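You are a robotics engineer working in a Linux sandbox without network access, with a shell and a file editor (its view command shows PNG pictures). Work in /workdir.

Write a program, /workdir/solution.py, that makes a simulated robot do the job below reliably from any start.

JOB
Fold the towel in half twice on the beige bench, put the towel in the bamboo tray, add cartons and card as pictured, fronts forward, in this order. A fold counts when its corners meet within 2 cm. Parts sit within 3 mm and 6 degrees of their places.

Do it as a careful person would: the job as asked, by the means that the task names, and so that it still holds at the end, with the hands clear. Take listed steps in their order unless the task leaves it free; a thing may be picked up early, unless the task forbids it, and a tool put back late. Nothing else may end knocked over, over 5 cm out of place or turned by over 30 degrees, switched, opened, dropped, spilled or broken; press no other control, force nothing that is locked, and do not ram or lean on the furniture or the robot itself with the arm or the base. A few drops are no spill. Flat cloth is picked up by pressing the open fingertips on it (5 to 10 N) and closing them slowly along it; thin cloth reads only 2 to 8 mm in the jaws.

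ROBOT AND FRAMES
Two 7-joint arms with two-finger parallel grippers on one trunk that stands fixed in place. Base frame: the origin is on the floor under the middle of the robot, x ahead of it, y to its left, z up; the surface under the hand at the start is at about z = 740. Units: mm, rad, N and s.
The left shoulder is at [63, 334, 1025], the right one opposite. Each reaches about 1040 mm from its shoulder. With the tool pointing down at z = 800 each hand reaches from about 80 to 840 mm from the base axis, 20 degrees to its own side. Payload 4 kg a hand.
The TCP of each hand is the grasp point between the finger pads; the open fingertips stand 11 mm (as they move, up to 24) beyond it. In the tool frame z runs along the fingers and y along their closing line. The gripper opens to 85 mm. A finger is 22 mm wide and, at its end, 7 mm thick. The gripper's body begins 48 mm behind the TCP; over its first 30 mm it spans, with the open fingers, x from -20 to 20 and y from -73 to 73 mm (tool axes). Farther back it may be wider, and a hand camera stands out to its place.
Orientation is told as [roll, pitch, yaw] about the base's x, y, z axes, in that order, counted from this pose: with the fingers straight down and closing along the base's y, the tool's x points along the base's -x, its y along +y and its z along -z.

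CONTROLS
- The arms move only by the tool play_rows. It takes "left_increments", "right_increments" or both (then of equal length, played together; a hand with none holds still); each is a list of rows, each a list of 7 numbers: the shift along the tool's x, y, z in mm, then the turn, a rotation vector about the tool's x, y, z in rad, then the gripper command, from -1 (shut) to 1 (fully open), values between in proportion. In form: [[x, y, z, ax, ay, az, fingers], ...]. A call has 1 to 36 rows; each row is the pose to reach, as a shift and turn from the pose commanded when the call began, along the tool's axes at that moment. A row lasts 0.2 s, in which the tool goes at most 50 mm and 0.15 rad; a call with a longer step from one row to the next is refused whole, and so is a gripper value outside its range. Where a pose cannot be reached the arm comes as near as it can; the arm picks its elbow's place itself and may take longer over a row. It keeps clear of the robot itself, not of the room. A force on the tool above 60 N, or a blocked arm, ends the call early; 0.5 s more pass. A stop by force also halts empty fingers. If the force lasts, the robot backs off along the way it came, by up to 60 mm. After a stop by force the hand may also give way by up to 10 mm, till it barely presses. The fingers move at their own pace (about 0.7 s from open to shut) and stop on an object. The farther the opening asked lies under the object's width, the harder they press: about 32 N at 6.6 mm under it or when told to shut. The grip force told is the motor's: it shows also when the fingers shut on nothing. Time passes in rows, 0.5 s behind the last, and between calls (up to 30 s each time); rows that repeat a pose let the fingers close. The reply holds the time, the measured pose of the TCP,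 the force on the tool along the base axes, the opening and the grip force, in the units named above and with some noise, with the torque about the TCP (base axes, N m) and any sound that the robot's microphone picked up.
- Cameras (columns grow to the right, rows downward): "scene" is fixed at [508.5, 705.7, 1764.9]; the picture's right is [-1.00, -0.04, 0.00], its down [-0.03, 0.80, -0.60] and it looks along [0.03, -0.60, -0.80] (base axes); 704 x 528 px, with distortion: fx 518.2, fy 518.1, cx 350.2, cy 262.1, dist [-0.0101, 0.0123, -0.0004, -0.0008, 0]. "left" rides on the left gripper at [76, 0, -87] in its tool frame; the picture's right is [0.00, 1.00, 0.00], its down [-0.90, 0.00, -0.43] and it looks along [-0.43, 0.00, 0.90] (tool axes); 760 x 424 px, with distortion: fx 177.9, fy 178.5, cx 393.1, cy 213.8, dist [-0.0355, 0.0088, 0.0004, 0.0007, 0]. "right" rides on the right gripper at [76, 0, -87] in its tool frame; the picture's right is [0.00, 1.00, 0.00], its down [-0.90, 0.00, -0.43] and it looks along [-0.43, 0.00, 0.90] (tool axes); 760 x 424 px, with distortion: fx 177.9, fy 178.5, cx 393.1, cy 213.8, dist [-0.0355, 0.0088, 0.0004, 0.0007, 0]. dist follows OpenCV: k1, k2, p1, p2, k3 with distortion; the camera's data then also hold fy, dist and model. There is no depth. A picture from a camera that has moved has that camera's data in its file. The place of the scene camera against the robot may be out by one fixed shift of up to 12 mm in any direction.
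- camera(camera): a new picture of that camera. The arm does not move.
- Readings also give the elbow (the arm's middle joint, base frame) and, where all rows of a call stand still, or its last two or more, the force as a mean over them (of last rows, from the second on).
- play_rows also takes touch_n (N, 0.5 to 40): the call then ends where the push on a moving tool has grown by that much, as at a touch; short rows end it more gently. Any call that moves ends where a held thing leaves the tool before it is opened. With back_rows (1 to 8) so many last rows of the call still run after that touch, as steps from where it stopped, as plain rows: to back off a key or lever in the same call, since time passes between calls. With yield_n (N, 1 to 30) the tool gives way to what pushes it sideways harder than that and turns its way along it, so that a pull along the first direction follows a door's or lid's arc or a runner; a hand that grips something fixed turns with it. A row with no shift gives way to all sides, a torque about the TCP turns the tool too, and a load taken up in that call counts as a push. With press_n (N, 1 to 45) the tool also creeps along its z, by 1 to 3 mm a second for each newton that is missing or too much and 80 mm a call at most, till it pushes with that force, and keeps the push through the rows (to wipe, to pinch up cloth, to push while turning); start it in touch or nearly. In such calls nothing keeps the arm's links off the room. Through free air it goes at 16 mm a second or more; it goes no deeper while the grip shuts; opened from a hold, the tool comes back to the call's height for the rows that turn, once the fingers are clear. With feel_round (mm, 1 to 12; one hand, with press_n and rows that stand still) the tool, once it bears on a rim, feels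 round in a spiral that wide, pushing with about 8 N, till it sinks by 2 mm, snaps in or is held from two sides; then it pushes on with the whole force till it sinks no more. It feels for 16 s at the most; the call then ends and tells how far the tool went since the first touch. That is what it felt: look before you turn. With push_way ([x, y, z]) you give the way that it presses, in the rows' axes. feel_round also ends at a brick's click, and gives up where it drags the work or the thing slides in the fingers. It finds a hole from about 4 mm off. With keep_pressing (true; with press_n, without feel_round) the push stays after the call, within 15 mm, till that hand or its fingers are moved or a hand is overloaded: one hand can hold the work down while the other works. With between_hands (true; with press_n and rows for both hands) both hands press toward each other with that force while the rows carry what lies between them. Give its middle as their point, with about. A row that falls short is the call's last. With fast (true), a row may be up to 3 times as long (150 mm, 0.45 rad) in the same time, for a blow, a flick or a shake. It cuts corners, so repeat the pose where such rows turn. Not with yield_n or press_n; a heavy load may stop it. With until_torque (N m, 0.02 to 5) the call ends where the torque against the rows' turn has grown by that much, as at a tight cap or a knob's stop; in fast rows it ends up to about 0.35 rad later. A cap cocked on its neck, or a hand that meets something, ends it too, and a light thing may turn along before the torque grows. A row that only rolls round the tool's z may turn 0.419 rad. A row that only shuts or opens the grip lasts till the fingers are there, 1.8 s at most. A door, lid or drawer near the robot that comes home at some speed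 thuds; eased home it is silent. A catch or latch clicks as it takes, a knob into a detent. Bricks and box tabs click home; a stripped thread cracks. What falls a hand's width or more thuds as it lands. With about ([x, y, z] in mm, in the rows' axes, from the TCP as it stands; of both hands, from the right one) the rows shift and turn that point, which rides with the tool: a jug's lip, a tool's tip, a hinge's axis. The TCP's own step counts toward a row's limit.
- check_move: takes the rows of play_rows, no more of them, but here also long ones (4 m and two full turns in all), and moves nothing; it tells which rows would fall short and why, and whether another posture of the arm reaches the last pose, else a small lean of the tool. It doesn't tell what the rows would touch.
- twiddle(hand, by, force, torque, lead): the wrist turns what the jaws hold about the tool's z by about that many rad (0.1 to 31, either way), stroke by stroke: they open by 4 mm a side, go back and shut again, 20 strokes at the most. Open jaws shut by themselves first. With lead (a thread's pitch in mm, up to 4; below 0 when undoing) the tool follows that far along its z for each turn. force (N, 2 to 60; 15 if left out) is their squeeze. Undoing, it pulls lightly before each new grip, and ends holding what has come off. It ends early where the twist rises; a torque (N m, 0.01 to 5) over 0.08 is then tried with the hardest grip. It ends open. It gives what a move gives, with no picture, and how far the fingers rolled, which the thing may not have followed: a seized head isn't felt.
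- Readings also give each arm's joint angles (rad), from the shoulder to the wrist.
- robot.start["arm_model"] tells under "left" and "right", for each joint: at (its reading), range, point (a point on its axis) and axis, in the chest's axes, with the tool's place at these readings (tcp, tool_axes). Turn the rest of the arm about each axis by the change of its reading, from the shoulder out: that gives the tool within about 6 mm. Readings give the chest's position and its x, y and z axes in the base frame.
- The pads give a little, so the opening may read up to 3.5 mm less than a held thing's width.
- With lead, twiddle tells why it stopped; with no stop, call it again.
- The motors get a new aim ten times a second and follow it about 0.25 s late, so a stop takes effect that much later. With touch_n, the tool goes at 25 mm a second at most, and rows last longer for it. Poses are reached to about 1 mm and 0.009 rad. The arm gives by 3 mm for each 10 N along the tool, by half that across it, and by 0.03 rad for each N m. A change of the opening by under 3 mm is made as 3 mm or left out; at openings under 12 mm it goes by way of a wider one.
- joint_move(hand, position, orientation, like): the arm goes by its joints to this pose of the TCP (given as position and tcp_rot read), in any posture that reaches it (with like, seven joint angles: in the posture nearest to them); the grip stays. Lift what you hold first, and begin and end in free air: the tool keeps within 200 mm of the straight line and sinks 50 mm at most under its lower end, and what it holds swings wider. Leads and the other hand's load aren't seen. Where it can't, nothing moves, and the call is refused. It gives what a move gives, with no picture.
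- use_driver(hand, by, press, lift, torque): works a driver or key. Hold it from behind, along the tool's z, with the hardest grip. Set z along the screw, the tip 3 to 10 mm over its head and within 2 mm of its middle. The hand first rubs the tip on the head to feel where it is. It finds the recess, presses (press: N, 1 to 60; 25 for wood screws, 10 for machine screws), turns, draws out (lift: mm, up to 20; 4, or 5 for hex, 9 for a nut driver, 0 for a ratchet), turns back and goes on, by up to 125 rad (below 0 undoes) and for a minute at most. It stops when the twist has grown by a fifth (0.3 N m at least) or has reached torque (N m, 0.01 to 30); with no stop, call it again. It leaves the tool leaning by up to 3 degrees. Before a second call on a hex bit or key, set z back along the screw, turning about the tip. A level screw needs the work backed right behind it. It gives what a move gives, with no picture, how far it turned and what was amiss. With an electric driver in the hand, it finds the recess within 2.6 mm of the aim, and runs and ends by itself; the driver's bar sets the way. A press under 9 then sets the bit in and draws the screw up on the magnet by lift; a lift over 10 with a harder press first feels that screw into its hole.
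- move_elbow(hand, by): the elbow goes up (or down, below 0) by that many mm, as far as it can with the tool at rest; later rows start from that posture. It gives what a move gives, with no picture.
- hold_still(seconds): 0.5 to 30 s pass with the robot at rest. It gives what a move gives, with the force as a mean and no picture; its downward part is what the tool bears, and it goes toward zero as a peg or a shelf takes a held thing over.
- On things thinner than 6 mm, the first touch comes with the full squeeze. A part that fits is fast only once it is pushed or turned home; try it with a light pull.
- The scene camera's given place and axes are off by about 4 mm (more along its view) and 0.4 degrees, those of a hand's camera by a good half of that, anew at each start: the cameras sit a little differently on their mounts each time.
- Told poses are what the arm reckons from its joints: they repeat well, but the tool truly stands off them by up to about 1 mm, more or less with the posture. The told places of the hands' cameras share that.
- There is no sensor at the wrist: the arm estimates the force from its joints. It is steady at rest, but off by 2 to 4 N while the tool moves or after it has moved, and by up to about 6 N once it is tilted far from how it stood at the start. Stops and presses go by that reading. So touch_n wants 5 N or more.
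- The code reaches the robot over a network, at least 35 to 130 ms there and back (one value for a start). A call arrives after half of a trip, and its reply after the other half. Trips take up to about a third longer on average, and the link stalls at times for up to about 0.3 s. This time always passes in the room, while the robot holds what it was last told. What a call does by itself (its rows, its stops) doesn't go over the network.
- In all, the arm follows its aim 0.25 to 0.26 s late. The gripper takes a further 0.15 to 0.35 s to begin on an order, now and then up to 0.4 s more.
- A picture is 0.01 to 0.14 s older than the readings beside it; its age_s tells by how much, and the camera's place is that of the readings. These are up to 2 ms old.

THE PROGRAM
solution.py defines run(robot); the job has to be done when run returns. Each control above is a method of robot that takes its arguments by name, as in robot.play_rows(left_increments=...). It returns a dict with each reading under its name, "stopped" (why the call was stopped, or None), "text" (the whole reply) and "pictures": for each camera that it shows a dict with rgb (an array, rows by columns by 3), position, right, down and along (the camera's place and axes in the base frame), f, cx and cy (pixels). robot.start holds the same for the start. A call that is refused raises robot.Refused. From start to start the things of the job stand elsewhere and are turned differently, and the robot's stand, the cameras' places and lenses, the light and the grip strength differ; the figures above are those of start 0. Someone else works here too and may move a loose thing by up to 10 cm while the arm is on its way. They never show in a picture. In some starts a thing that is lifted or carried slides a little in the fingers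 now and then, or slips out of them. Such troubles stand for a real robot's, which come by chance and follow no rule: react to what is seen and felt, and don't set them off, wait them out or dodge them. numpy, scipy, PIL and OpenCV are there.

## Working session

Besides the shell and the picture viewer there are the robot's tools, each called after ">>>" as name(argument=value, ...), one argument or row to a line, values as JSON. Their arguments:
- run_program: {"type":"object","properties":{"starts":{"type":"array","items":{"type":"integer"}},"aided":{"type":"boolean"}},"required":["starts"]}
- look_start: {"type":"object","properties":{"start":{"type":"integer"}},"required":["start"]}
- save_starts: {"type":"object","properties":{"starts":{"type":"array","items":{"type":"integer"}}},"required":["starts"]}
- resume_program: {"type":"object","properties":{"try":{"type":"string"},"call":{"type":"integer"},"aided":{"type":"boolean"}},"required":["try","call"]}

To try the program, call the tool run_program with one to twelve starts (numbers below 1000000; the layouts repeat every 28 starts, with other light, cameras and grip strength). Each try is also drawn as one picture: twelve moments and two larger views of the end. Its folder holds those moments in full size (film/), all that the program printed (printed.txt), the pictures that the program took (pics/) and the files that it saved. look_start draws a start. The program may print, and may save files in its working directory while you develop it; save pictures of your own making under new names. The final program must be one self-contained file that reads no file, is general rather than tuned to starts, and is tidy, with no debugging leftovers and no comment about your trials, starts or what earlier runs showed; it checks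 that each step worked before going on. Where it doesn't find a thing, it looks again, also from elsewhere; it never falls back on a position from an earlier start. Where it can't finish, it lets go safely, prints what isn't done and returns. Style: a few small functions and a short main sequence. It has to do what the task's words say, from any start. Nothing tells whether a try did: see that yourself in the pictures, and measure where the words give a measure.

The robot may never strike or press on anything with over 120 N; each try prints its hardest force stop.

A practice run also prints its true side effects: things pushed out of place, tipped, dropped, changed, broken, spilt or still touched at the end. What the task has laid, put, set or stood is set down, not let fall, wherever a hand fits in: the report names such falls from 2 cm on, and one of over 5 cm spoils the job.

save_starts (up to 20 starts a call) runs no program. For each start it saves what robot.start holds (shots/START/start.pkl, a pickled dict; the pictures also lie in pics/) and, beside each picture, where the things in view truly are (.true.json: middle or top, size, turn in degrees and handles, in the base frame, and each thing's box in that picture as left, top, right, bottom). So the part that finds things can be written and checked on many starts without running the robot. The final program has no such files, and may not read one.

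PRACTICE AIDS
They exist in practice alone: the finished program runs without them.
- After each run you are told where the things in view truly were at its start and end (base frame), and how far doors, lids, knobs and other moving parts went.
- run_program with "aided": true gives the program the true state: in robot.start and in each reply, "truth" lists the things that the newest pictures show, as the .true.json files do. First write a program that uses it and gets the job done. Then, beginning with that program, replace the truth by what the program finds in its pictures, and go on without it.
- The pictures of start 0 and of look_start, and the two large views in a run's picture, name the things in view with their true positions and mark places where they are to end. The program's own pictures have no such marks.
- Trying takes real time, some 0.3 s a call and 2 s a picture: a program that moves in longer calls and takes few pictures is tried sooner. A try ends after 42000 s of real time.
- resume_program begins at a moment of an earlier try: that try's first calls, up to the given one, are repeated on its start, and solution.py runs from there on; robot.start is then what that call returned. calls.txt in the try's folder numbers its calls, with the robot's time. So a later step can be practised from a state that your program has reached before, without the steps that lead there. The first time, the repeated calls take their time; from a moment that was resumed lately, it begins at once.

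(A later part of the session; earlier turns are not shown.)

```bash
cd /workdir && ls && wc -l src/*.py && cat src/a_motion.py src/b_vision.py
```

```text
__pycache__
build.sh
dev
dv.py
g.sh
logs.sh
mont.py
ms.py
order.sh
pics
r.sh
runs
shots
show.py
solution.py
src
start0
t_a.py
t_b.py
t_c.py
t_d.py
t_e.py
t_f.py
t_faces.py
t_g.py
t_h.py
t_i.py
t_j.py
t_k.py
t_m.py
t_s.py
t_seat.py
t_st.py
t_sv.py
t_top.py
tw.py
v
vis.py
xf.py
  183 src/a_motion.py
  149 src/b_vision.py
  143 src/c_things.py
  241 src/d_towel.py
   93 src/dbg.py
  275 src/e_items.py
   27 src/f_main.py
 1111 total
"""Fold a towel twice, lay it in the tray, then stand two cartons and a price card in the tray."""
import copy
from collections import namedtuple

import cv2
import numpy as np
from scipy.spatial.transform import Rotation

X, Y, Z = np.eye(3)
BENCH = 740.0
CLEAR = 915.0
SHOULDER = {'left': np.array([63.0, 334.0, 1025.0]), 'right': np.array([63.0, -334.0, 1025.0])}
SIDE = {'left': 1, 'right': -1}
WRIST_BACK = 310.0
FULL_REACH = 728.0
FINGERS_DOWN = np.diag([-1.0, 1.0, -1.0])


class Trouble(Exception):
    """A step that did not work."""


# ---------------------------------------------------------------- moving the arms
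# A pose is [x, y, z, yaw, lean about base x, lean about base y, opening], in mm and degrees.
# A place is a 4 x 4 matrix.

def at(point, z):
    return np.array([point[0], point[1], z], float)


def heading(yaw):
    return np.array([np.cos(np.radians(yaw)), np.sin(np.radians(yaw)), 0.0])


def turned(degrees):
    return Rotation.from_rotvec(degrees, degrees=True).as_matrix()


def nearest_turn(angle, to, period=360.0):
    return angle - period * np.round((angle - to) / period)


def axes_of(pose):
    return turned([pose[4], pose[5], 0]) @ turned(Z * pose[3]) @ FINGERS_DOWN


def pose_of(point, yaw, opening, lean=(0, 0), tip=(0, 0, 0)):
    """The pose that puts the tool's point `tip` at `point`."""
    pose = np.array([*point, yaw, lean[0], lean[1], opening], float)
    pose[:3] -= axes_of(pose) @ tip
    return pose


def changed(pose, by=(0, 0, 0), z=None, opening=None):
    pose = np.array(pose, float)
    pose[:3] += by
    pose[2] = pose[2] if z is None else z
    pose[6] = pose[6] if opening is None else opening
    return pose


def place_of(point, yaw=0.0, axes=None):
    place = np.eye(4)
    place[:3, :3] = turned(Z * yaw) if axes is None else axes
    place[:3, 3] = point
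    return place


def carried(place, points):
    return np.asarray(points, float) @ place[:3, :3].T + place[:3, 3]


def yaw_of(place):
    return np.degrees(np.arctan2(place[1, 0], place[0, 0]))


def tilt_of(place):
    return np.degrees(np.arctan2(np.linalg.norm(place[:2, 2]), place[2, 2]))


def tool_place(pose):
    return place_of(pose[:3], axes=axes_of(pose))


def tool_pose(hand, place, opening, last_joint=0.0):
    """The pose for a place of the tool, its yaw wound as that angle of the last joint has it."""
    axes = place[:3, :3] @ FINGERS_DOWN
    normal = np.cross(Z, axes[:, 2])
    lean = normal / max(np.linalg.norm(normal), 1e-9) * np.degrees(np.arctan2(np.linalg.norm(normal), axes[2, 2]))
    outward = place[:3, 3] - SHOULDER[hand]
    wound = np.degrees(np.arctan2(outward[1], outward[0]) + SIDE[hand] * (np.pi - last_joint))
    return np.array([*place[:3, 3], nearest_turn(yaw_of(turned(-lean) @ axes), wound), lean[0], lean[1], opening])


def to_wrist(hand, pose):
    return pose[:3] - WRIST_BACK * axes_of(pose)[:, 2] - SHOULDER[hand]


def stretch(hand, poses):
    return max(np.linalg.norm(to_wrist(hand, pose)) for pose in poses)


def within_reach(hand, pose, reach=FULL_REACH):
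    """The pose, drawn level toward the shoulder as far as the arm's length asks."""
    wrist = to_wrist(hand, pose)
    spare = np.sqrt(reach ** 2 - wrist[2] ** 2) / np.linalg.norm(wrist[:2])
    return changed(pose, by=at(wrist, 0) * min(0.0, spare - 1))


class Arms:
    """Moves the hands through lists of poses and keeps the newest readings."""

    def __init__(self, robot):
        self.robot, self.reading = robot, dict(robot.start)
        self.opening = {hand: 85.0 for hand in SIDE}
        self.mount, self.gain = {}, {}

    def pose(self, hand):
        axes = Rotation.from_euler('xyz', self.reading[hand + '_tcp_rot']).as_matrix() @ FINGERS_DOWN
        place = place_of(self.reading[hand + '_position'], axes=axes)
        return tool_pose(hand, place, self.opening[hand], self.reading[hand + '_joint angles'][6])

    def width(self, hand):
        return self.reading[hand + '_gripper_width']

    def play(self, paths, step=45.0, **options):
        """Takes each hand through its poses; returns why the move ended early, or None."""
        rows = {hand: [self.pose(hand)] for hand in paths}
        for leg in zip(*paths.values()):
            spans = [goal - rows[hand][-1] for hand, goal in zip(paths, leg)]
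            count = max(max(np.linalg.norm(s[:3]) / step, np.linalg.norm(s[3:6]) / 7.0, 1) for s in spans)
            for hand, goal in zip(paths, leg):
                rows[hand] += list(np.linspace(rows[hand][-1], goal, int(np.ceil(count)) + 1)[1:])
        for first in range(1, len(rows[hand]), 36):
            part = {hand: [within_reach(hand, pose) for pose in path[first:first + 36]] for hand, path in rows.items()}
            try:
                self.reading.update(self.robot.play_rows(
                    **{hand + '_increments': self._increments(hand, path) for hand, path in part.items()}, **options))
            except self.robot.Refused as refusal:
                return str(refusal)
            self.opening.update({hand: path[-1][6] for hand, path in part.items()})
            if self.reading['stopped']:
                return self.reading['stopped']
            if 'press_n' not in options and any(np.abs(self.pose(hand) - path[-1]).max() > 20 for hand, path in part.items()):
                return 'a pose was not reached'
        return None

    def _increments(self, hand, path):
        now = self.pose(hand)
        back = axes_of(now).T
        return [[*(back @ (pose[:3] - now[:3])).tolist(), *Rotation.from_matrix(back @ axes_of(pose)).as_rotvec().tolist(),
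                 float(np.clip(pose[6] / 42.5 - 1, -1, 1))] for pose in path]

    def both(self, paths, **options):
        why = self.play(paths, **options)
        if why:
            raise Trouble(why)

    def move(self, hand, *poses, **options):
        self.both({hand: poses}, **options)

    def feel(self, hand, pose):
        """Moves slowly toward the pose, till the tool touches something; tells whether it did."""
        return self.play({hand: [pose]}, step=5, touch_n=6) is not None

    def grip(self, hand, opening):
        self.move(hand, changed(self.pose(hand), opening=opening))

    def travel(self, hand, pose):
        """Takes an empty hand up, over everything on the bench, and down to the pose."""
        now = self.pose(hand)
        self.move(hand, changed(now, z=max(now[2], CLEAR)), changed(pose, z=max(pose[2], CLEAR)), pose)

    def picture(self, camera):
        return self.robot.camera(camera=camera)['pictures'][camera]

    def view(self, hand):
        picture, pose = self.picture(hand), self.pose(hand)
        if hand not in self.mount and self.width(hand) > 84:
            self.mount.update(camera_mount(hand, picture, pose))
        if hand not in self.gain:
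            self.gain.update(white_balance(hand, View(picture, pose)))
        return View(picture, pose, self.mount.get(hand), self.width(hand), self.gain.get(hand, 1))


# ---------------------------------------------------------------- pictures
# A shape is a list of (shade, points, closed): a convex body or an open chain of edges, inside
# which the named shade is stronger than outside.

def block(xs, ys, zs):
    return np.array([[x, y, z] for x in xs for y in ys for z in zs], float)


SHADES = {
    'dark': lambda r, g, b: -(r + g + b) / 3,
    'teal': lambda r, g, b: g - r,
    'blue': lambda r, g, b: b - r,
    'pink': lambda r, g, b: 1.5 * (r + b - 2 * g),
    'yellow': lambda r, g, b: 200 * (g - b) / (g + b + 30),
    'bamboo': lambda r, g, b: 250 * (r - b) / (r + b + 30),
}
BEIGE = np.array([1, 1, 0.895])
# Colours by log(red / green), log(blue / green) and the brightest channel.
COLOURS = {
    'teal': lambda r, b, top: (r < -0.5) & (b < 0.02 - 0.2 * r) & (b > -0.15) & (top > 25),
    'blue': lambda r, b, top: (r < -0.15) & (b > 0.04 - 0.25 * r) & (b > 0.13) & (top > 30),
    'pink': lambda r, b, top: (r + b > 0.075) & (r > -0.04) & (b > -0.05) & (b < 0.24) & (top > 55),
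    'yellow': lambda r, b, top: (b < -0.5 - 1.2 * np.maximum(r, 0)) & (r > -0.15) & (top > 50),
    'bamboo': lambda r, b, top: (r > 0.03) & (b < -0.24) & (r < 0.5) & (top > 40),
    'red': lambda r, b, top: (r > 0.55) & (b < 0.3) & (top > 50),
}


class View:
    """A picture freed of distortion, with the place of its camera."""

    def __init__(self, picture, pose=None, mount=None, width=85.0, gain=1):
        self.lens = np.array([[picture['f'], 0, picture['cx']], [0, picture['fy'], picture['cy']], [0, 0, 1]])
        rgb = cv2.GaussianBlur(np.float32(picture['rgb']) * np.float32(gain), (0, 0), 0.7)
        self.rgb = sample(rgb, cv2.initUndistortRectifyMap(self.lens, np.array(picture['dist'], float), None, self.lens,
                                                           rgb.shape[1::-1], cv2.CV_32FC2)[0])
        self.axes = np.array([picture['right'], picture['down'], picture['along']], float)
        self.eye = np.array(picture['position'], float) if mount is None else carried(tool_place(pose), mount)
        finger = np.vstack([block((-12, 12), (width / 2 - 1, width / 2 + 10), (22 - width ** 2 / 600, -10)),
                            block((-20, 20), (width / 4, width / 2 + 45), (-48,))])
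        bodies = [finger, finger * [1, -1, 1], block((-20, 20), (-73, 73), (-48, -78))]
        self.gripper = [] if pose is None else [carried(tool_place(pose), body) for body in bodies]

    def without(self, *bodies):
        """The view with the gripper and the given convex bodies blanked out."""
        view = copy.copy(self)
        view.rgb = self.rgb.copy()
        for body in (*self.gripper, *bodies):
            outline = cv2.convexHull(np.clip(self.pixels(body), -3000, 3000).round().astype(np.int32))
            cv2.fillConvexPoly(view.rgb, outline, (np.nan,) * 3)
        return view

    def pixels(self, points):
        seen = (points - self.eye) @ self.axes.T @ self.lens.T
        return seen[..., :2] / np.maximum(seen[..., 2:], 1.0)

    def point(self, pixel, z):
        ray = self.axes.T @ np.linalg.solve(self.lens, [*pixel, 1.0])
        return self.eye + ray * (z - self.eye[2]) / min(ray[2], -1e-6)

    def shade(self, name):
        return SHADES[name](*cv2.split(self.rgb))

    def colour(self, name):
        r, g, b = cv2.split(self.rgb + 1)
        return COLOURS[name](np.log(r / g), np.log(b / g), np.maximum(np.maximum(r, g), b)) + 0 * g

    def flat(self, image, points):
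        """The image's values at a grid of points; NaN outside the picture."""
        return sample(image, self.pixels(points))


def sample(image, pixels):
    return cv2.remap(image, pixels.astype(np.float32), None, cv2.INTER_LINEAR, borderValue=(np.nan,) * 3)


def grid(place, xs, ys):
    return carried(place, np.stack(np.broadcast_arrays(xs[:, None], ys[None, :], 0.0), -1))


def edge_marks(view, part, place, reach):
    """Points on a part's outline, its normals in the picture, and the nearest matching edges there."""
    shade, points, closed = part
    pixels = view.pixels(carried(place, points))
    order = list(cv2.convexHull(pixels.astype(np.float32), returnPoints=False).ravel()) if closed else list(range(len(points)))
    marks, normals = [], []
    for a, b in zip(order, order[1:] + order[:closed]):
        count = int(np.clip(np.linalg.norm(pixels[b] - pixels[a]) / 3, 8, 24))
        normal = (pixels[b] - pixels[a])[::-1] * [1, -1]
        normal *= np.sign(normal @ (pixels[a] - pixels.mean(axis=0))) / (np.linalg.norm(normal) + 1e-9)
        marks += list(np.linspace(points[a], points[b], 2 * count + 1)[1::2])
        normals += [normal] * count
    marks, normals = np.array(marks), np.array(normals)
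    start = view.pixels(carried(place, marks))
    steps = np.arange(-reach - 1.5, reach + 1.6, 0.5)
    profile = np.nan_to_num(sample(view.shade(shade), start[:, None] + steps[:, None] * normals[:, None]), nan=1e4)
    drop = profile[:, :-4] - profile[:, 4:]
    peaks = drop[:, 1:-1] * (drop[:, 1:-1] >= np.maximum(drop[:, :-2], drop[:, 2:]))
    best = 1 + np.argmax(peaks * (1 - 0.4 * np.abs(steps[3:-3]) / reach), axis=1)
    before, peak, after = (drop[np.arange(len(best)), best + k] for k in (-1, 0, 1))
    visible = profile.max(axis=1) < 1e4
    found = visible & (peaks.max(axis=1) > 6)
    offset = steps[2:-2][best] + 0.25 * found * (before - after) / np.minimum(before - 2 * peak + after, -1e-6)
    return marks, normals, start + offset[:, None] * normals, found * np.sqrt(np.clip(peak / 20, 0, 1)), visible


def fit(views, shape, place, play, reaches=(7, 4, 2.5, 2)):
    """Moves a shape onto its edges, with the given play (mm and degrees, in its own axes).

    Returns the place and the share of the visible outline that lies on an edge."""
    def moved(change):
        return place @ place_of(change[:3], axes=turned(change[3:]))

    def misses(change):
        return np.concatenate([((view.pixels(carried(moved(change), marks)) - aims) * normals).sum(axis=1)
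                               for view, (marks, normals, aims, _, _) in matches])

    change, play = np.zeros(6), np.maximum(play, 1e-3)
    for reach in reaches:
        matches = [(view, edge_marks(view, part, moved(change), reach)) for view in views for part in shape]
        strength, visible = (np.concatenate([match[k] for _, match in matches]) for k in (3, 4))
        for _ in range(5):
            miss = np.where(strength > 0, misses(change), 0)
            slopes = np.stack([misses(change + step) - misses(change - step) for step in np.eye(6) * 0.05], 1) * 10
            weight = strength / (1 + (4 * miss / reach) ** 2)
            change -= np.linalg.solve(slopes.T @ (weight[:, None] * slopes) + np.diag(1 / play ** 2),
                                      slopes.T @ (weight * miss) + change / play ** 2)
    return moved(change), np.mean((strength > 0) & (np.abs(misses(change)) < 1.2)) / max(np.mean(visible), 0.3)


PAD = np.array([[-11.6, 43.3, -23], [-11.6, 42.6, 8], [10.4, 42.6, 8], [10.4, 49.6, 8], [10.4, 49.6, 1]])
FINGERS = [('dark', PAD * [1, side, 1], False) for side in (1, -1)]


def camera_mount(hand, picture, pose):
    """{hand: where its camera sits in the tool frame}, from where it sees the open fingers; empty if it doesn't."""
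    view = View(picture)
    tool, share = fit([view], FINGERS, tool_place(pose), (2, 2, 2, 0, 0, 0), (16, 10, 6, 4, 2.5, 2))
    return {hand: tool[:3, :3].T @ (view.eye - tool[:3, 3])} if share > 0.75 else {}


def white_balance(hand, view):
    """{hand: the gains that give the bench its own colour in that camera}; empty if the view shows too little of it."""
    rgb = view.flat(view.without().rgb, grid(place_of(Z * BENCH), np.arange(480, 1000, 8), np.arange(-300, 550, 8))) + 1
    tint = rgb / rgb[..., 1:2] / BEIGE
    bench = (rgb[..., 1] > 90) & (np.abs(tint - 1).max(axis=2) < 0.17)
    return {hand: 1 / np.median(tint[bench], axis=0)} if bench.sum() > 300 else {}
```

```bash
cd /workdir && cat src/c_things.py
```

```text
# ---------------------------------------------------------------- finding the tray, the cartons and the card
# The tray's origin is under the middle of the towel's compartment, x toward the pockets. An item's
# origin is the middle of its foot, x along its width, and its front faces -y.

TRAY = [('bamboo', block((-104.4, 170), (-105.2, 105.6), (0, 29)), True),
        ('bamboo', np.array([[-108, -49.7, 24.6], [-127.4, -49.7, 24.6], [-127.4, 49.7, 24.6], [-108, 49.7, 24.6]]), False),
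        ('dark', block((113, 160.8), (-74, -25.9), (29.8,)), True),
        ('dark', block((115, 158.8), (7.2, 76.6), (29.8,)), True),
        ('dark', block((-120.2, -115.3), (-36.4, 36.4), (24.6,)), True)]
TRAY_FLOOR = 5.0


class Item:
    """`sunk`: how deep it sits in its seat, `hold`: how far under its top it is gripped,
    `rest`: the height of its foot and how much of it is hidden where it is found."""

    def __init__(self, name, colour, size, seat, sunk, hold, rest=(0, 0)):
        self.name, self.colour, self.size = name, colour, np.array(size, float)
        self.sunk, self.hold, self.rest = sunk, hold, rest
        self.seat = place_of([*seat, TRAY_FLOOR], -90)

    def corners(self, hidden=0):
        width, depth, height = self.size
        return block((-width / 2, width / 2), (-depth / 2, depth / 2), (hidden, height))

    def shape(self, hidden=0):
        return [(self.colour, self.corners(hidden), True)]

    def sideways(self):
        item = copy.copy(self)
        item.size = self.size[[1, 0, 2]]
        return item

    def upright(self):
        return [place_of(Z * (BENCH + self.rest[0]), yaw) for yaw in range(0, 180, 10)]

    def fallen(self):
        """Ways to lean or lie, on the bench or on the tray: tipped about y, with x upward."""
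        turns = [turned(Z * yaw) @ turned(-Y * tilt) for tilt in (0, 25, 50, 72, 90) for yaw in range(0, 360, 15)]
        return [place_of(Z * (BENCH + raised - min(self.corners() @ axes[2])), axes=axes) for axes in turns for raised in (0, 26)]


WASH = Item('blue carton', 'blue', (44, 44, 135), (137, -50), sunk=25, hold=27)
CREAM = Item('pink carton', 'pink', (66, 40, 90), (137, 42), sunk=25, hold=26)
CARD = Item('price card', 'yellow', (70, 3, 62), (-117.7, 0), sunk=20, hold=10, rest=(5, 17))
ITEMS = [WASH, CREAM, CARD]


def tray_guesses(view):
    """The likeliest places of the tray: a rim of wood with none around it."""
    xs, ys, across = np.arange(150, 950, 4.0), np.arange(-650, 350, 4.0), np.arange(-220, 221, 4.0)
    wood = np.nan_to_num(view.flat(view.colour('bamboo'), grid(place_of(Z * (BENCH + 25)), xs, ys)))
    tries = []
    for yaw in range(-32, 33, 4):
        x, y, _ = grid(place_of([0, 0, 0], -yaw), across, across).transpose(2, 0, 1)
        beyond = np.maximum(np.abs(x - 32) - 138, np.abs(y) - 106)
        rim, around = (beyond < 0) & ((beyond > -20) | (x > 100)), (beyond > 4) & (beyond < 24)
        score = cv2.filter2D(wood, -1, (rim / rim.sum() - around / around.sum()).astype(np.float32), borderType=cv2.BORDER_CONSTANT)
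        row, column = np.unravel_index(np.argmax(score), score.shape)
        tries.append((score[row, column], place_of([xs[row], ys[column], BENCH], yaw)))
    return [place for _, place in sorted(tries, key=lambda each: -each[0])[:4]]


def tray_in(view, guess=None):
    """The tray's place in the view, or None."""
    def fitted(place):
        return fit([view], TRAY, place, (10, 10, 0.5, 0, 0, 4), (9, 6, 4, 2.5, 2))

    fits = [] if guess is None else [fitted(guess)]
    if not fits or fits[0][1] < 0.7:
        fits += [fitted(fitted(place)[0]) for place in tray_guesses(view)]
    place, share = max(fits, key=lambda each: each[1])
    return place if share > 0.5 else None


def centroid(outline):
    moments = cv2.moments(outline)
    return np.array([moments['m10'], moments['m01']]) / max(moments['m00'], 1e-9)


def sightings(view, item, postures):
    """Where the view shows the item's colour in its outline, as (overlap, place), best first."""
    def matched(blob, place):
        middle = carried(place, corners).mean(axis=0)
        aim = view.point(centroid(blob), middle[2])
        for _ in range(3):
            place = place_of(aim - middle) @ place
            outline = cv2.convexHull(view.pixels(carried(place, corners)).astype(np.float32))
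            middle = view.point(centroid(outline), middle[2])
        common = cv2.intersectConvexConvex(outline, blob)[0]
        return common / (cv2.contourArea(outline) + cv2.contourArea(blob) - common), place

    corners = item.corners(item.rest[1])
    mask = cv2.morphologyEx(np.nan_to_num(view.colour(item.colour)), cv2.MORPH_CLOSE, np.ones((3, 3)))
    contours = cv2.findContours(mask.astype(np.uint8), cv2.RETR_EXTERNAL, cv2.CHAIN_APPROX_SIMPLE)[0]
    found = []
    for blob in [cv2.convexHull(contour).astype(np.float32) for contour in contours if cv2.contourArea(contour) > 25]:
        x, y, _ = view.point(centroid(blob), BENCH + 40)
        if 200 < x < 1000 and abs(y) < 700:
            found.append(max((matched(blob, place) for place in postures), key=lambda each: each[0]))
    return sorted(found, key=lambda each: -each[0])


def standing(views, item, place):
    return fit(views, item.shape(item.rest[1]), place, (8, 8, 0.3, 0, 0, 8))


# Print on the cartons' tops, as (weight, half width, nearest y, farthest y): the pink carton's dark
# date line, and the blue carton's white name and the dark thumb notch at its front edge.
TOP_PRINT = {CREAM: [(-2, 17, -9, -4), (1, 17, -13, -11), (1, 17, -2, 0)],
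             WASH: [(2, 11, -1.5, 1.5), (-1, 11, 4, 7), (-1, 11, -7, -4),
                    (-2.5, 2.5, -16.7, -15.7), (1.25, 2.5, -14, -13), (1.25, 2.5, -19.7, -18.7),
                    (2.5, 14, -16.7, -15.7), (-1.25, 14, -14, -13), (-1.25, 14, -19.7, -18.7)]}


def front_scores(view, item, place, turns):
    """For each turn of the place, how much the view speaks for the item's front facing its -y."""
    scores = []
    for turn in turns:
        frame = place @ place_of(Z * item.size[2], turn)
        if item is CARD:
            facing = frame[:3, 1] @ (view.eye - frame[:3, 3]) / np.linalg.norm(view.eye - frame[:3, 3])
            face = grid(frame @ place_of(-Z * 24, axes=turned(X * 90)), np.arange(-25, 26), np.arange(-16, 17))
            red, green, _ = cv2.split(view.flat(view.rgb, face) + 10)
            printed = np.std(np.log(red / green))
            scores.append(-np.sign(facing) * np.clip(printed - 0.06, -0.06, 0.06) * (abs(facing) > 0.4))
        else:
            bright = np.log(view.rgb.max(axis=2) + 5)
            scores.append(max(sum(weight * np.mean(view.flat(bright, grid(frame, np.linspace(-half, half, 15), np.linspace(near, far, 4) + slack)))
                                  for weight, half, near, far in TOP_PRINT[item]) for slack in (-0.8, 0, 0.8)))
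    return np.nan_to_num(scores)


def top_score(view, item, place):
    """How much a lying carton's upper face speaks for this end being its top: heading there, bar code at the foot."""
    width, depth, height = item.size
    face = grid(place @ place_of([width / 2, 0, height], axes=turned(Y * 90)), np.arange(height), np.linspace(-0.3, 0.3, 15) * depth)
    lines = np.log(view.flat(view.rgb, face)[..., :2].sum(axis=2).mean(axis=1))
    heading_line = np.abs(lines[8:20] - (lines[3:15] + lines[13:25]) / 2).max()
    coloured = view.flat(view.colour(item.colour), face)[-int(0.27 * height):-int(0.18 * height)].mean()
    return np.nan_to_num(heading_line + (coloured < 0.4))
```

```bash
cd /workdir && cat src/e_items.py src/f_main.py
```

```text
# ---------------------------------------------------------------- the cartons and the card

SLIDE = 42.0    # kept free under a carried item, in case it slides down in the fingers
NUDGES = [(0, 0), (0, 2), (0, -2), (1, 0), (-1, 0), (-5, 0), (0, 0), (0, 3.5), (0, -3.5), (1, 2), (-1, -2), (1, -2), (-1, 2)]
LOOKOUTS = [(480, -330, 1040), (500, -30, 1020), (600, -400, 980), (400, -420, 980), (600, -220, 980)]


def lookout(arms, point, yaw=-90.0, back=0.0):
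    """The right hand's view with the tool at the point, or that far behind it as seen from the camera."""
    pose = tool_pose('right', place_of(point + back * heading(yaw), axes=axes_of(pose_of(point, yaw, 85))), 85)
    arms.travel('right', within_reach('right', pose, 715))
    return arms.view('right')


def find_tray(arms, guess=None):
    """The tray's place, and the view from right above it."""
    lookouts = [np.array(spot, float) for spot in LOOKOUTS]
    for _ in range(8):
        view = lookout(arms, lookouts[0] if guess is None else carried(guess, [20, -60, 230]))
        tray = tray_in(view.without(), guess)
        if tray is not None and guess is not None and np.linalg.norm(tray[:3, 3] - guess[:3, 3]) < 40:
            return tray, view
        lookouts, guess = lookouts[1:] + lookouts[:1], tray
    raise Trouble('the tray was not found')


def examine(arms, item, place):
    """Looks closely at a standing item; returns its place, turned so that its front is its -y, or None."""
    turns = (0, 90, 180, 270) if item is WASH else (0, 180)
    facing = nearest_turn(yaw_of(place) + 90, -90, 180) if item is CARD else -90
    scores = np.zeros(len(turns))
    for yaw in (facing, facing - 180, facing):
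        view = lookout(arms, at(place[:3, 3], 940 if item is WASH else CLEAR), yaw, -75 if item is CARD else 50)
        overlap, seen = next(iter(sightings(view, item, item.upright())), (0, None))
        if overlap < 0.5:
            return None
        seen, share = standing([view], item, seen)
        note('standing', item.colour, round(overlap, 2), round(share, 2))
        if share < 0.55:
            return None
        seen = place_of(seen[:3, 3], nearest_turn(yaw_of(seen), yaw_of(place), turns[1]))
        scores = scores * (np.linalg.norm(seen[:3, 3] - place[:3, 3]) < 8) + front_scores(view, item, seen, turns)
        place = seen
        if np.diff(np.sort(scores))[-1] > 0.07:
            return place @ place_of([0, 0, 0], turns[np.argmax(scores)])
    return None


def survey(arms, item, point):
    """Looks at a fallen carton from two sides; returns it, as it has to be gripped, and its place, or None."""
    views = [lookout(arms, at(point, 940), yaw, 60) for yaw in (-160, -20)]
    fits = [(*fit(views, way.shape(), guess, (10, 10, 10, 8, 8, 8), (12, 8, 5, 3, 2)), way) for way in (item, item.sideways())
            for view in views for _, guess in sightings(view, way, way.fallen())[:1]]
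    place, share, way = max(fits, key=lambda each: each[1], default=(None, 0, None))
    note('survey', [round(each[1], 2) for each in fits])
    if share < 0.55:
        return None
    ends = [place, place @ place_of(Z * way.size[2], axes=turned(X * 180))]
    note('ends', [[round(float(top_score(view, way, end)), 2) for view in views] for end in ends])
    return way, max(ends, key=lambda end: sum(top_score(view, way, end) for view in views) + 9 * (tilt_of(end) < 55))


def find_item(arms, item, tray, view):
    """The item, as it has to be gripped, and its place, from what the view and, if need be, further views suggest."""
    def likely(postures):
        return [place for overlap, place in sightings(view, item, postures)
                if overlap > 0.35 and abs(place[1, 3] - tray[1, 3]) < 350][:2]

    for spot in LOOKOUTS + LOOKOUTS[:1]:
        for guess in likely(item.upright()):
            place = examine(arms, item, guess)
            if place is not None:
                return item, place
        for guess in [] if item is CARD else likely(item.fallen()):
            found = survey(arms, item, carried(guess, Z * item.size[2] / 2))
            if found is not None:
                return found
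        view = lookout(arms, np.array(spot, float))
    raise Trouble('the %s was not found' % item.name)


def neighbours(view, item, tray):
    """The corners of the other items."""
    seated = [carried(tray @ other.seat, other.corners()) for other in ITEMS[:ITEMS.index(item)]]
    return seated + [carried(place, other.corners()) for other in ITEMS[ITEMS.index(item) + 1:]
                     for overlap, place in sightings(view, other, other.upright())[:1] if overlap > 0.3]


def holding(place, grasp, opening, rise=0.0):
    """The right hand's pose with an item at the place, raised by so much; `grasp` is the item's place in the tool."""
    return changed(tool_pose('right', place @ np.linalg.inv(grasp), opening), by=Z * rise)


def choose_grasp(item, places):
    """From above by front and back, leaning only as much as the arm's reach asks."""
    def grasp(lean):
        point = [(item.size[0] / 2 - 14) * np.sin(np.radians(tilt)), 0, item.size[2] - max(item.hold - abs(lean - best), 10)]
        return np.linalg.inv(place_of(point, axes=turned(Y * lean) @ FINGERS_DOWN))

    def cost(lean):
        return max(stretch('right', [holding(place, grasp(lean), 0, 45) for place in places]), 720) + abs(lean - best) / 20

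    tilt = tilt_of(places[0])
    best = min(0.85 * tilt, 78)
    return grasp(min(np.arange(best - 15, min(best + 16, 90)), key=cost))


def pick(arms, item, place, grasp):
    """Grips the item gently; returns its place in the tool."""
    depth = item.size[1]
    arms.travel('right', holding(place, grasp, 85, item.hold + 30))
    view = arms.view('right')
    seen, share = fit([view], item.shape(item.rest[1]), place, (0.5 if item is CARD else 3, 3, 0.3, 0, 0, 2))
    if share < 0.45 or np.linalg.norm(seen[:3, 3] - place[:3, 3]) > 5:
        raise Trouble('the %s is no longer where it was' % item.name)
    arms.move('right', holding(seen, grasp, min(depth + 20, 85), item.hold + 30))
    if arms.feel('right', holding(seen, grasp, min(depth + 20, 85))) and tilt_of(place) < 1:
        raise Trouble('the fingers met something at the %s' % item.name)
    arms.grip('right', max(depth - 4, 0))
    if not is_held(arms, item):
        raise Trouble('the %s is not between the fingers' % item.name)
    held = np.linalg.inv(tool_place(arms.pose('right'))) @ seen
    return place_of([held[0, 3], 0, held[2, 3]], axes=grasp[:3, :3])


def is_held(arms, item):
    depth = item.size[1]
    return arms.opening['right'] < depth and abs(arms.width('right') - depth) < min(depth / 2, 2.5)


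def held_place(arms, grasp):
    return tool_place(arms.pose('right')) @ grasp


def seen_in_hand(arms, view, item, grasp):
    """The item's place in the tool, as it may have slid; the camera sees the card edge on, and cannot tell."""
    if not is_held(arms, item):
        raise Trouble('the %s has slipped out' % item.name)
    if item is CARD:
        return grasp
    seen, share = max((fit([view], item.shape(), place_of(-Z * slide) @ held_place(arms, grasp), (4, 0.7, 4, 0.2, 1.5, 0.3))
                       for slide in range(-8, 25, 4)), key=lambda each: each[1])
    note('in hand', round(share, 2), np.round((seen - held_place(arms, grasp))[:3, 3], 1))
    if share < 0.4:
        raise Trouble('the %s is not seen in the fingers' % item.name)
    return np.linalg.inv(tool_place(arms.pose('right'))) @ seen


def way_round(start, goal, obstacles):
    """The corner of the shortest way with one corner that keeps off the (point, radius) obstacles, or None."""
    def free(a, b):
        line = np.linspace(a, b, 30)
        return all(np.linalg.norm(line - point, axis=1).min() >= min(radius, np.linalg.norm(start - point) - 1)
                   for point, radius in obstacles)

    corners = [np.array([x, y]) for x in np.arange(max(start[0], goal[0]), min(start[0], goal[0]) - 250, -20)
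               for y in np.linspace(start[1], goal[1], 9)]
    corners.sort(key=lambda corner: np.linalg.norm(corner - start) + np.linalg.norm(corner - goal))
    return next((corner for corner in corners if free(start, corner) and free(corner, goal)), None)


def lift(arms, item, grasp, goal, others):
    """Lifts the held item over the tray's rim, or over the other items where no way leads round them.

    Returns the poses that take it on to above the goal."""
    def radius(corners, point):
        return np.linalg.norm((corners - point)[:, :2], axis=1).max()

    now, own = arms.pose('right'), carried(held_place(arms, grasp), item.corners())
    for level in sorted([BENCH + 30] + [other[:, 2].max() for other in others]):
        corner = way_round(now[:2], holding(goal, grasp, 0)[:2],
                           [(other.mean(axis=0)[:2], radius(other, other.mean(axis=0)) + radius(own, now[:3]) + 12)
                            for other in others if other[:, 2].max() > level])
        if corner is not None:
            break
    lifted = changed(now, by=Z * (level + SLIDE - own[:, 2].min()))
    over = holding(goal, grasp, now[6], level + SLIDE - carried(goal, item.corners())[:, 2].min())
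    arms.move('right', lifted, step=15)
    return np.array([*corner, *(lifted + over)[2:] / 2]), over


def carry(arms, item, grasp, goal, others):
    """Lifts the held item, makes sure that it has stayed in place in the fingers, and takes it to above the goal."""
    way = lift(arms, item, grasp, goal, others)
    if np.linalg.norm((seen_in_hand(arms, arms.view('right'), item, grasp) - grasp)[:3, 3]) > 12:
        raise Trouble('the %s has slid in the fingers' % item.name)
    arms.move('right', *way, step=25)


def aim(arms, item, grasp, tray, seat):
    """Holds the item just over a seat of the tray, by what the camera sees of both; returns grasp and tray as seen."""
    for look in range(4):
        view = arms.view('right')
        held = seen_in_hand(arms, view, item, grasp)
        tray = tray_in(view.without(carried(held_place(arms, held), item.corners())), tray)
        if tray is None:
            raise Trouble('the tray is no longer where it was')
        if look and np.linalg.norm((held_place(arms, held) - tray @ seat)[:2, 3]) < 0.6:
            break
        arms.move('right', holding(tray @ seat, held, arms.opening['right'], 45), step=15)
    return held, tray


def insert(arms, item, grasp, tray):
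    """Lowers the held item till it stands on the floor of its seat; returns the tray's place.

    It is in once its foot has sunk well under the rim, or under the highest point at which it was stopped."""
    rim = BENCH + TRAY_FLOOR + item.sunk
    for nudge in NUDGES:
        seat = place_of([*nudge, 0]) @ item.seat
        held, tray = aim(arms, item, grasp, tray, seat)
        above = arms.pose('right')
        arms.feel('right', holding(tray @ seat, held, above[6], -8))
        foot = held_place(arms, seen_in_hand(arms, arms.view('right'), item, grasp))[2, 3]
        if foot < rim - 6:
            return tray
        rim = max(rim, foot)
        arms.move('right', above, step=15)
    raise Trouble('the %s does not go into its seat' % item.name)


def stand_up(arms, item, grasp, place, spot, others):
    """Takes a fallen carton to a free spot, tips it upright and sets it down."""
    def tipped(tilt):
        return spot @ place_of([item.size[2] * 0.7 * np.sin(np.radians(tilt)), 0, 0], axes=turned(-Y * tilt))

    carry(arms, item, grasp, tipped(tilt_of(place)), others)
    opening = arms.opening['right']
    arms.move('right', *[holding(tipped(tilt), grasp, opening, 30 + tilt / 2) for tilt in np.linspace(tilt_of(place), 0, 7)], step=20)
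    held = seen_in_hand(arms, arms.view('right'), item, grasp)
    arms.feel('right', holding(spot, held, opening, -8))


def put_back(arms, item, grasp, place, others):
    if np.linalg.norm((held_place(arms, grasp) - place)[:2, 3]) > 10:
        arms.move('right', *lift(arms, item, grasp, place, others), step=25)
    arms.feel('right', holding(place, grasp, arms.opening['right'], -4))


def let_go(arms, item):
    arms.grip('right', min(item.size[1] + 20, 85))
    arms.move('right', changed(arms.pose('right'), by=Z * (item.hold + 35)), step=20)


def is_seated(view, item, tray):
    seat, middle = tray @ item.seat, Z * item.size[2] / 2
    seen, share = fit([view], item.shape(item.sunk), seat, (4, 1.5, 2, 3, 0, 4))
    return share > 0.5 and np.linalg.norm(carried(seen, middle) - carried(seat, middle)) < 5


def add_item(arms, item, tray):
    """Stands one item in its seat; returns the tray's place."""
    why = 'the %s does not stay in its seat' % item.name
    for attempt in range(10):
        tray, view = find_tray(arms, tray)
        if attempt and is_seated(view, item, tray):
            return tray
        (found, place), others = find_item(arms, item, tray, view), neighbours(view, item, tray)
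        fallen = tilt_of(place) > 0
        grasp = choose_grasp(found, [place] if fallen else [place, tray @ item.seat])
        try:
            grasp = pick(arms, found, place, grasp)
            if fallen:
                stand_up(arms, found, grasp, place, place_of([540, tray[1, 3] + 210, BENCH], 200), others)
            else:
                carry(arms, item, grasp, tray @ item.seat, others)
                tray = insert(arms, item, grasp, tray)
        except Trouble as trouble:
            why = trouble
            if is_held(arms, found):
                put_back(arms, found, grasp, place, others)
        let_go(arms, found)
    raise Trouble(why)


# ---------------------------------------------------------------- the job

def clear_hands(arms):
    """Opens the fingers where they are, then lifts the hands and parks them."""
    for hand in SIDE:
        arms.play({hand: [changed(arms.pose(hand), opening=max(arms.opening[hand], min(arms.width(hand) + 25, 85)))]})
        arms.play({hand: [changed(arms.pose(hand), z=max(arms.pose(hand)[2], 960)), PARKED[hand]]})


def run(robot):
    arms = Arms(robot)
    to_do = ['fold the towel twice', 'put the towel in the tray'] + ['add the ' + item.name for item in ITEMS]
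    try:
        arms.move('left', PARKED['left'])
        tray = find_tray(arms)[0]
        cloth = fold_towel(arms, tray)
        to_do.pop(0)
        tray = stow_towel(arms, cloth, tray)
        to_do.pop(0)
        for item in ITEMS:
            tray = add_item(arms, item, tray)
            to_do.pop(0)
    except Trouble as trouble:
        print('Not done: %s (%s).' % ('; '.join(to_do), trouble))
    clear_hands(arms)
```

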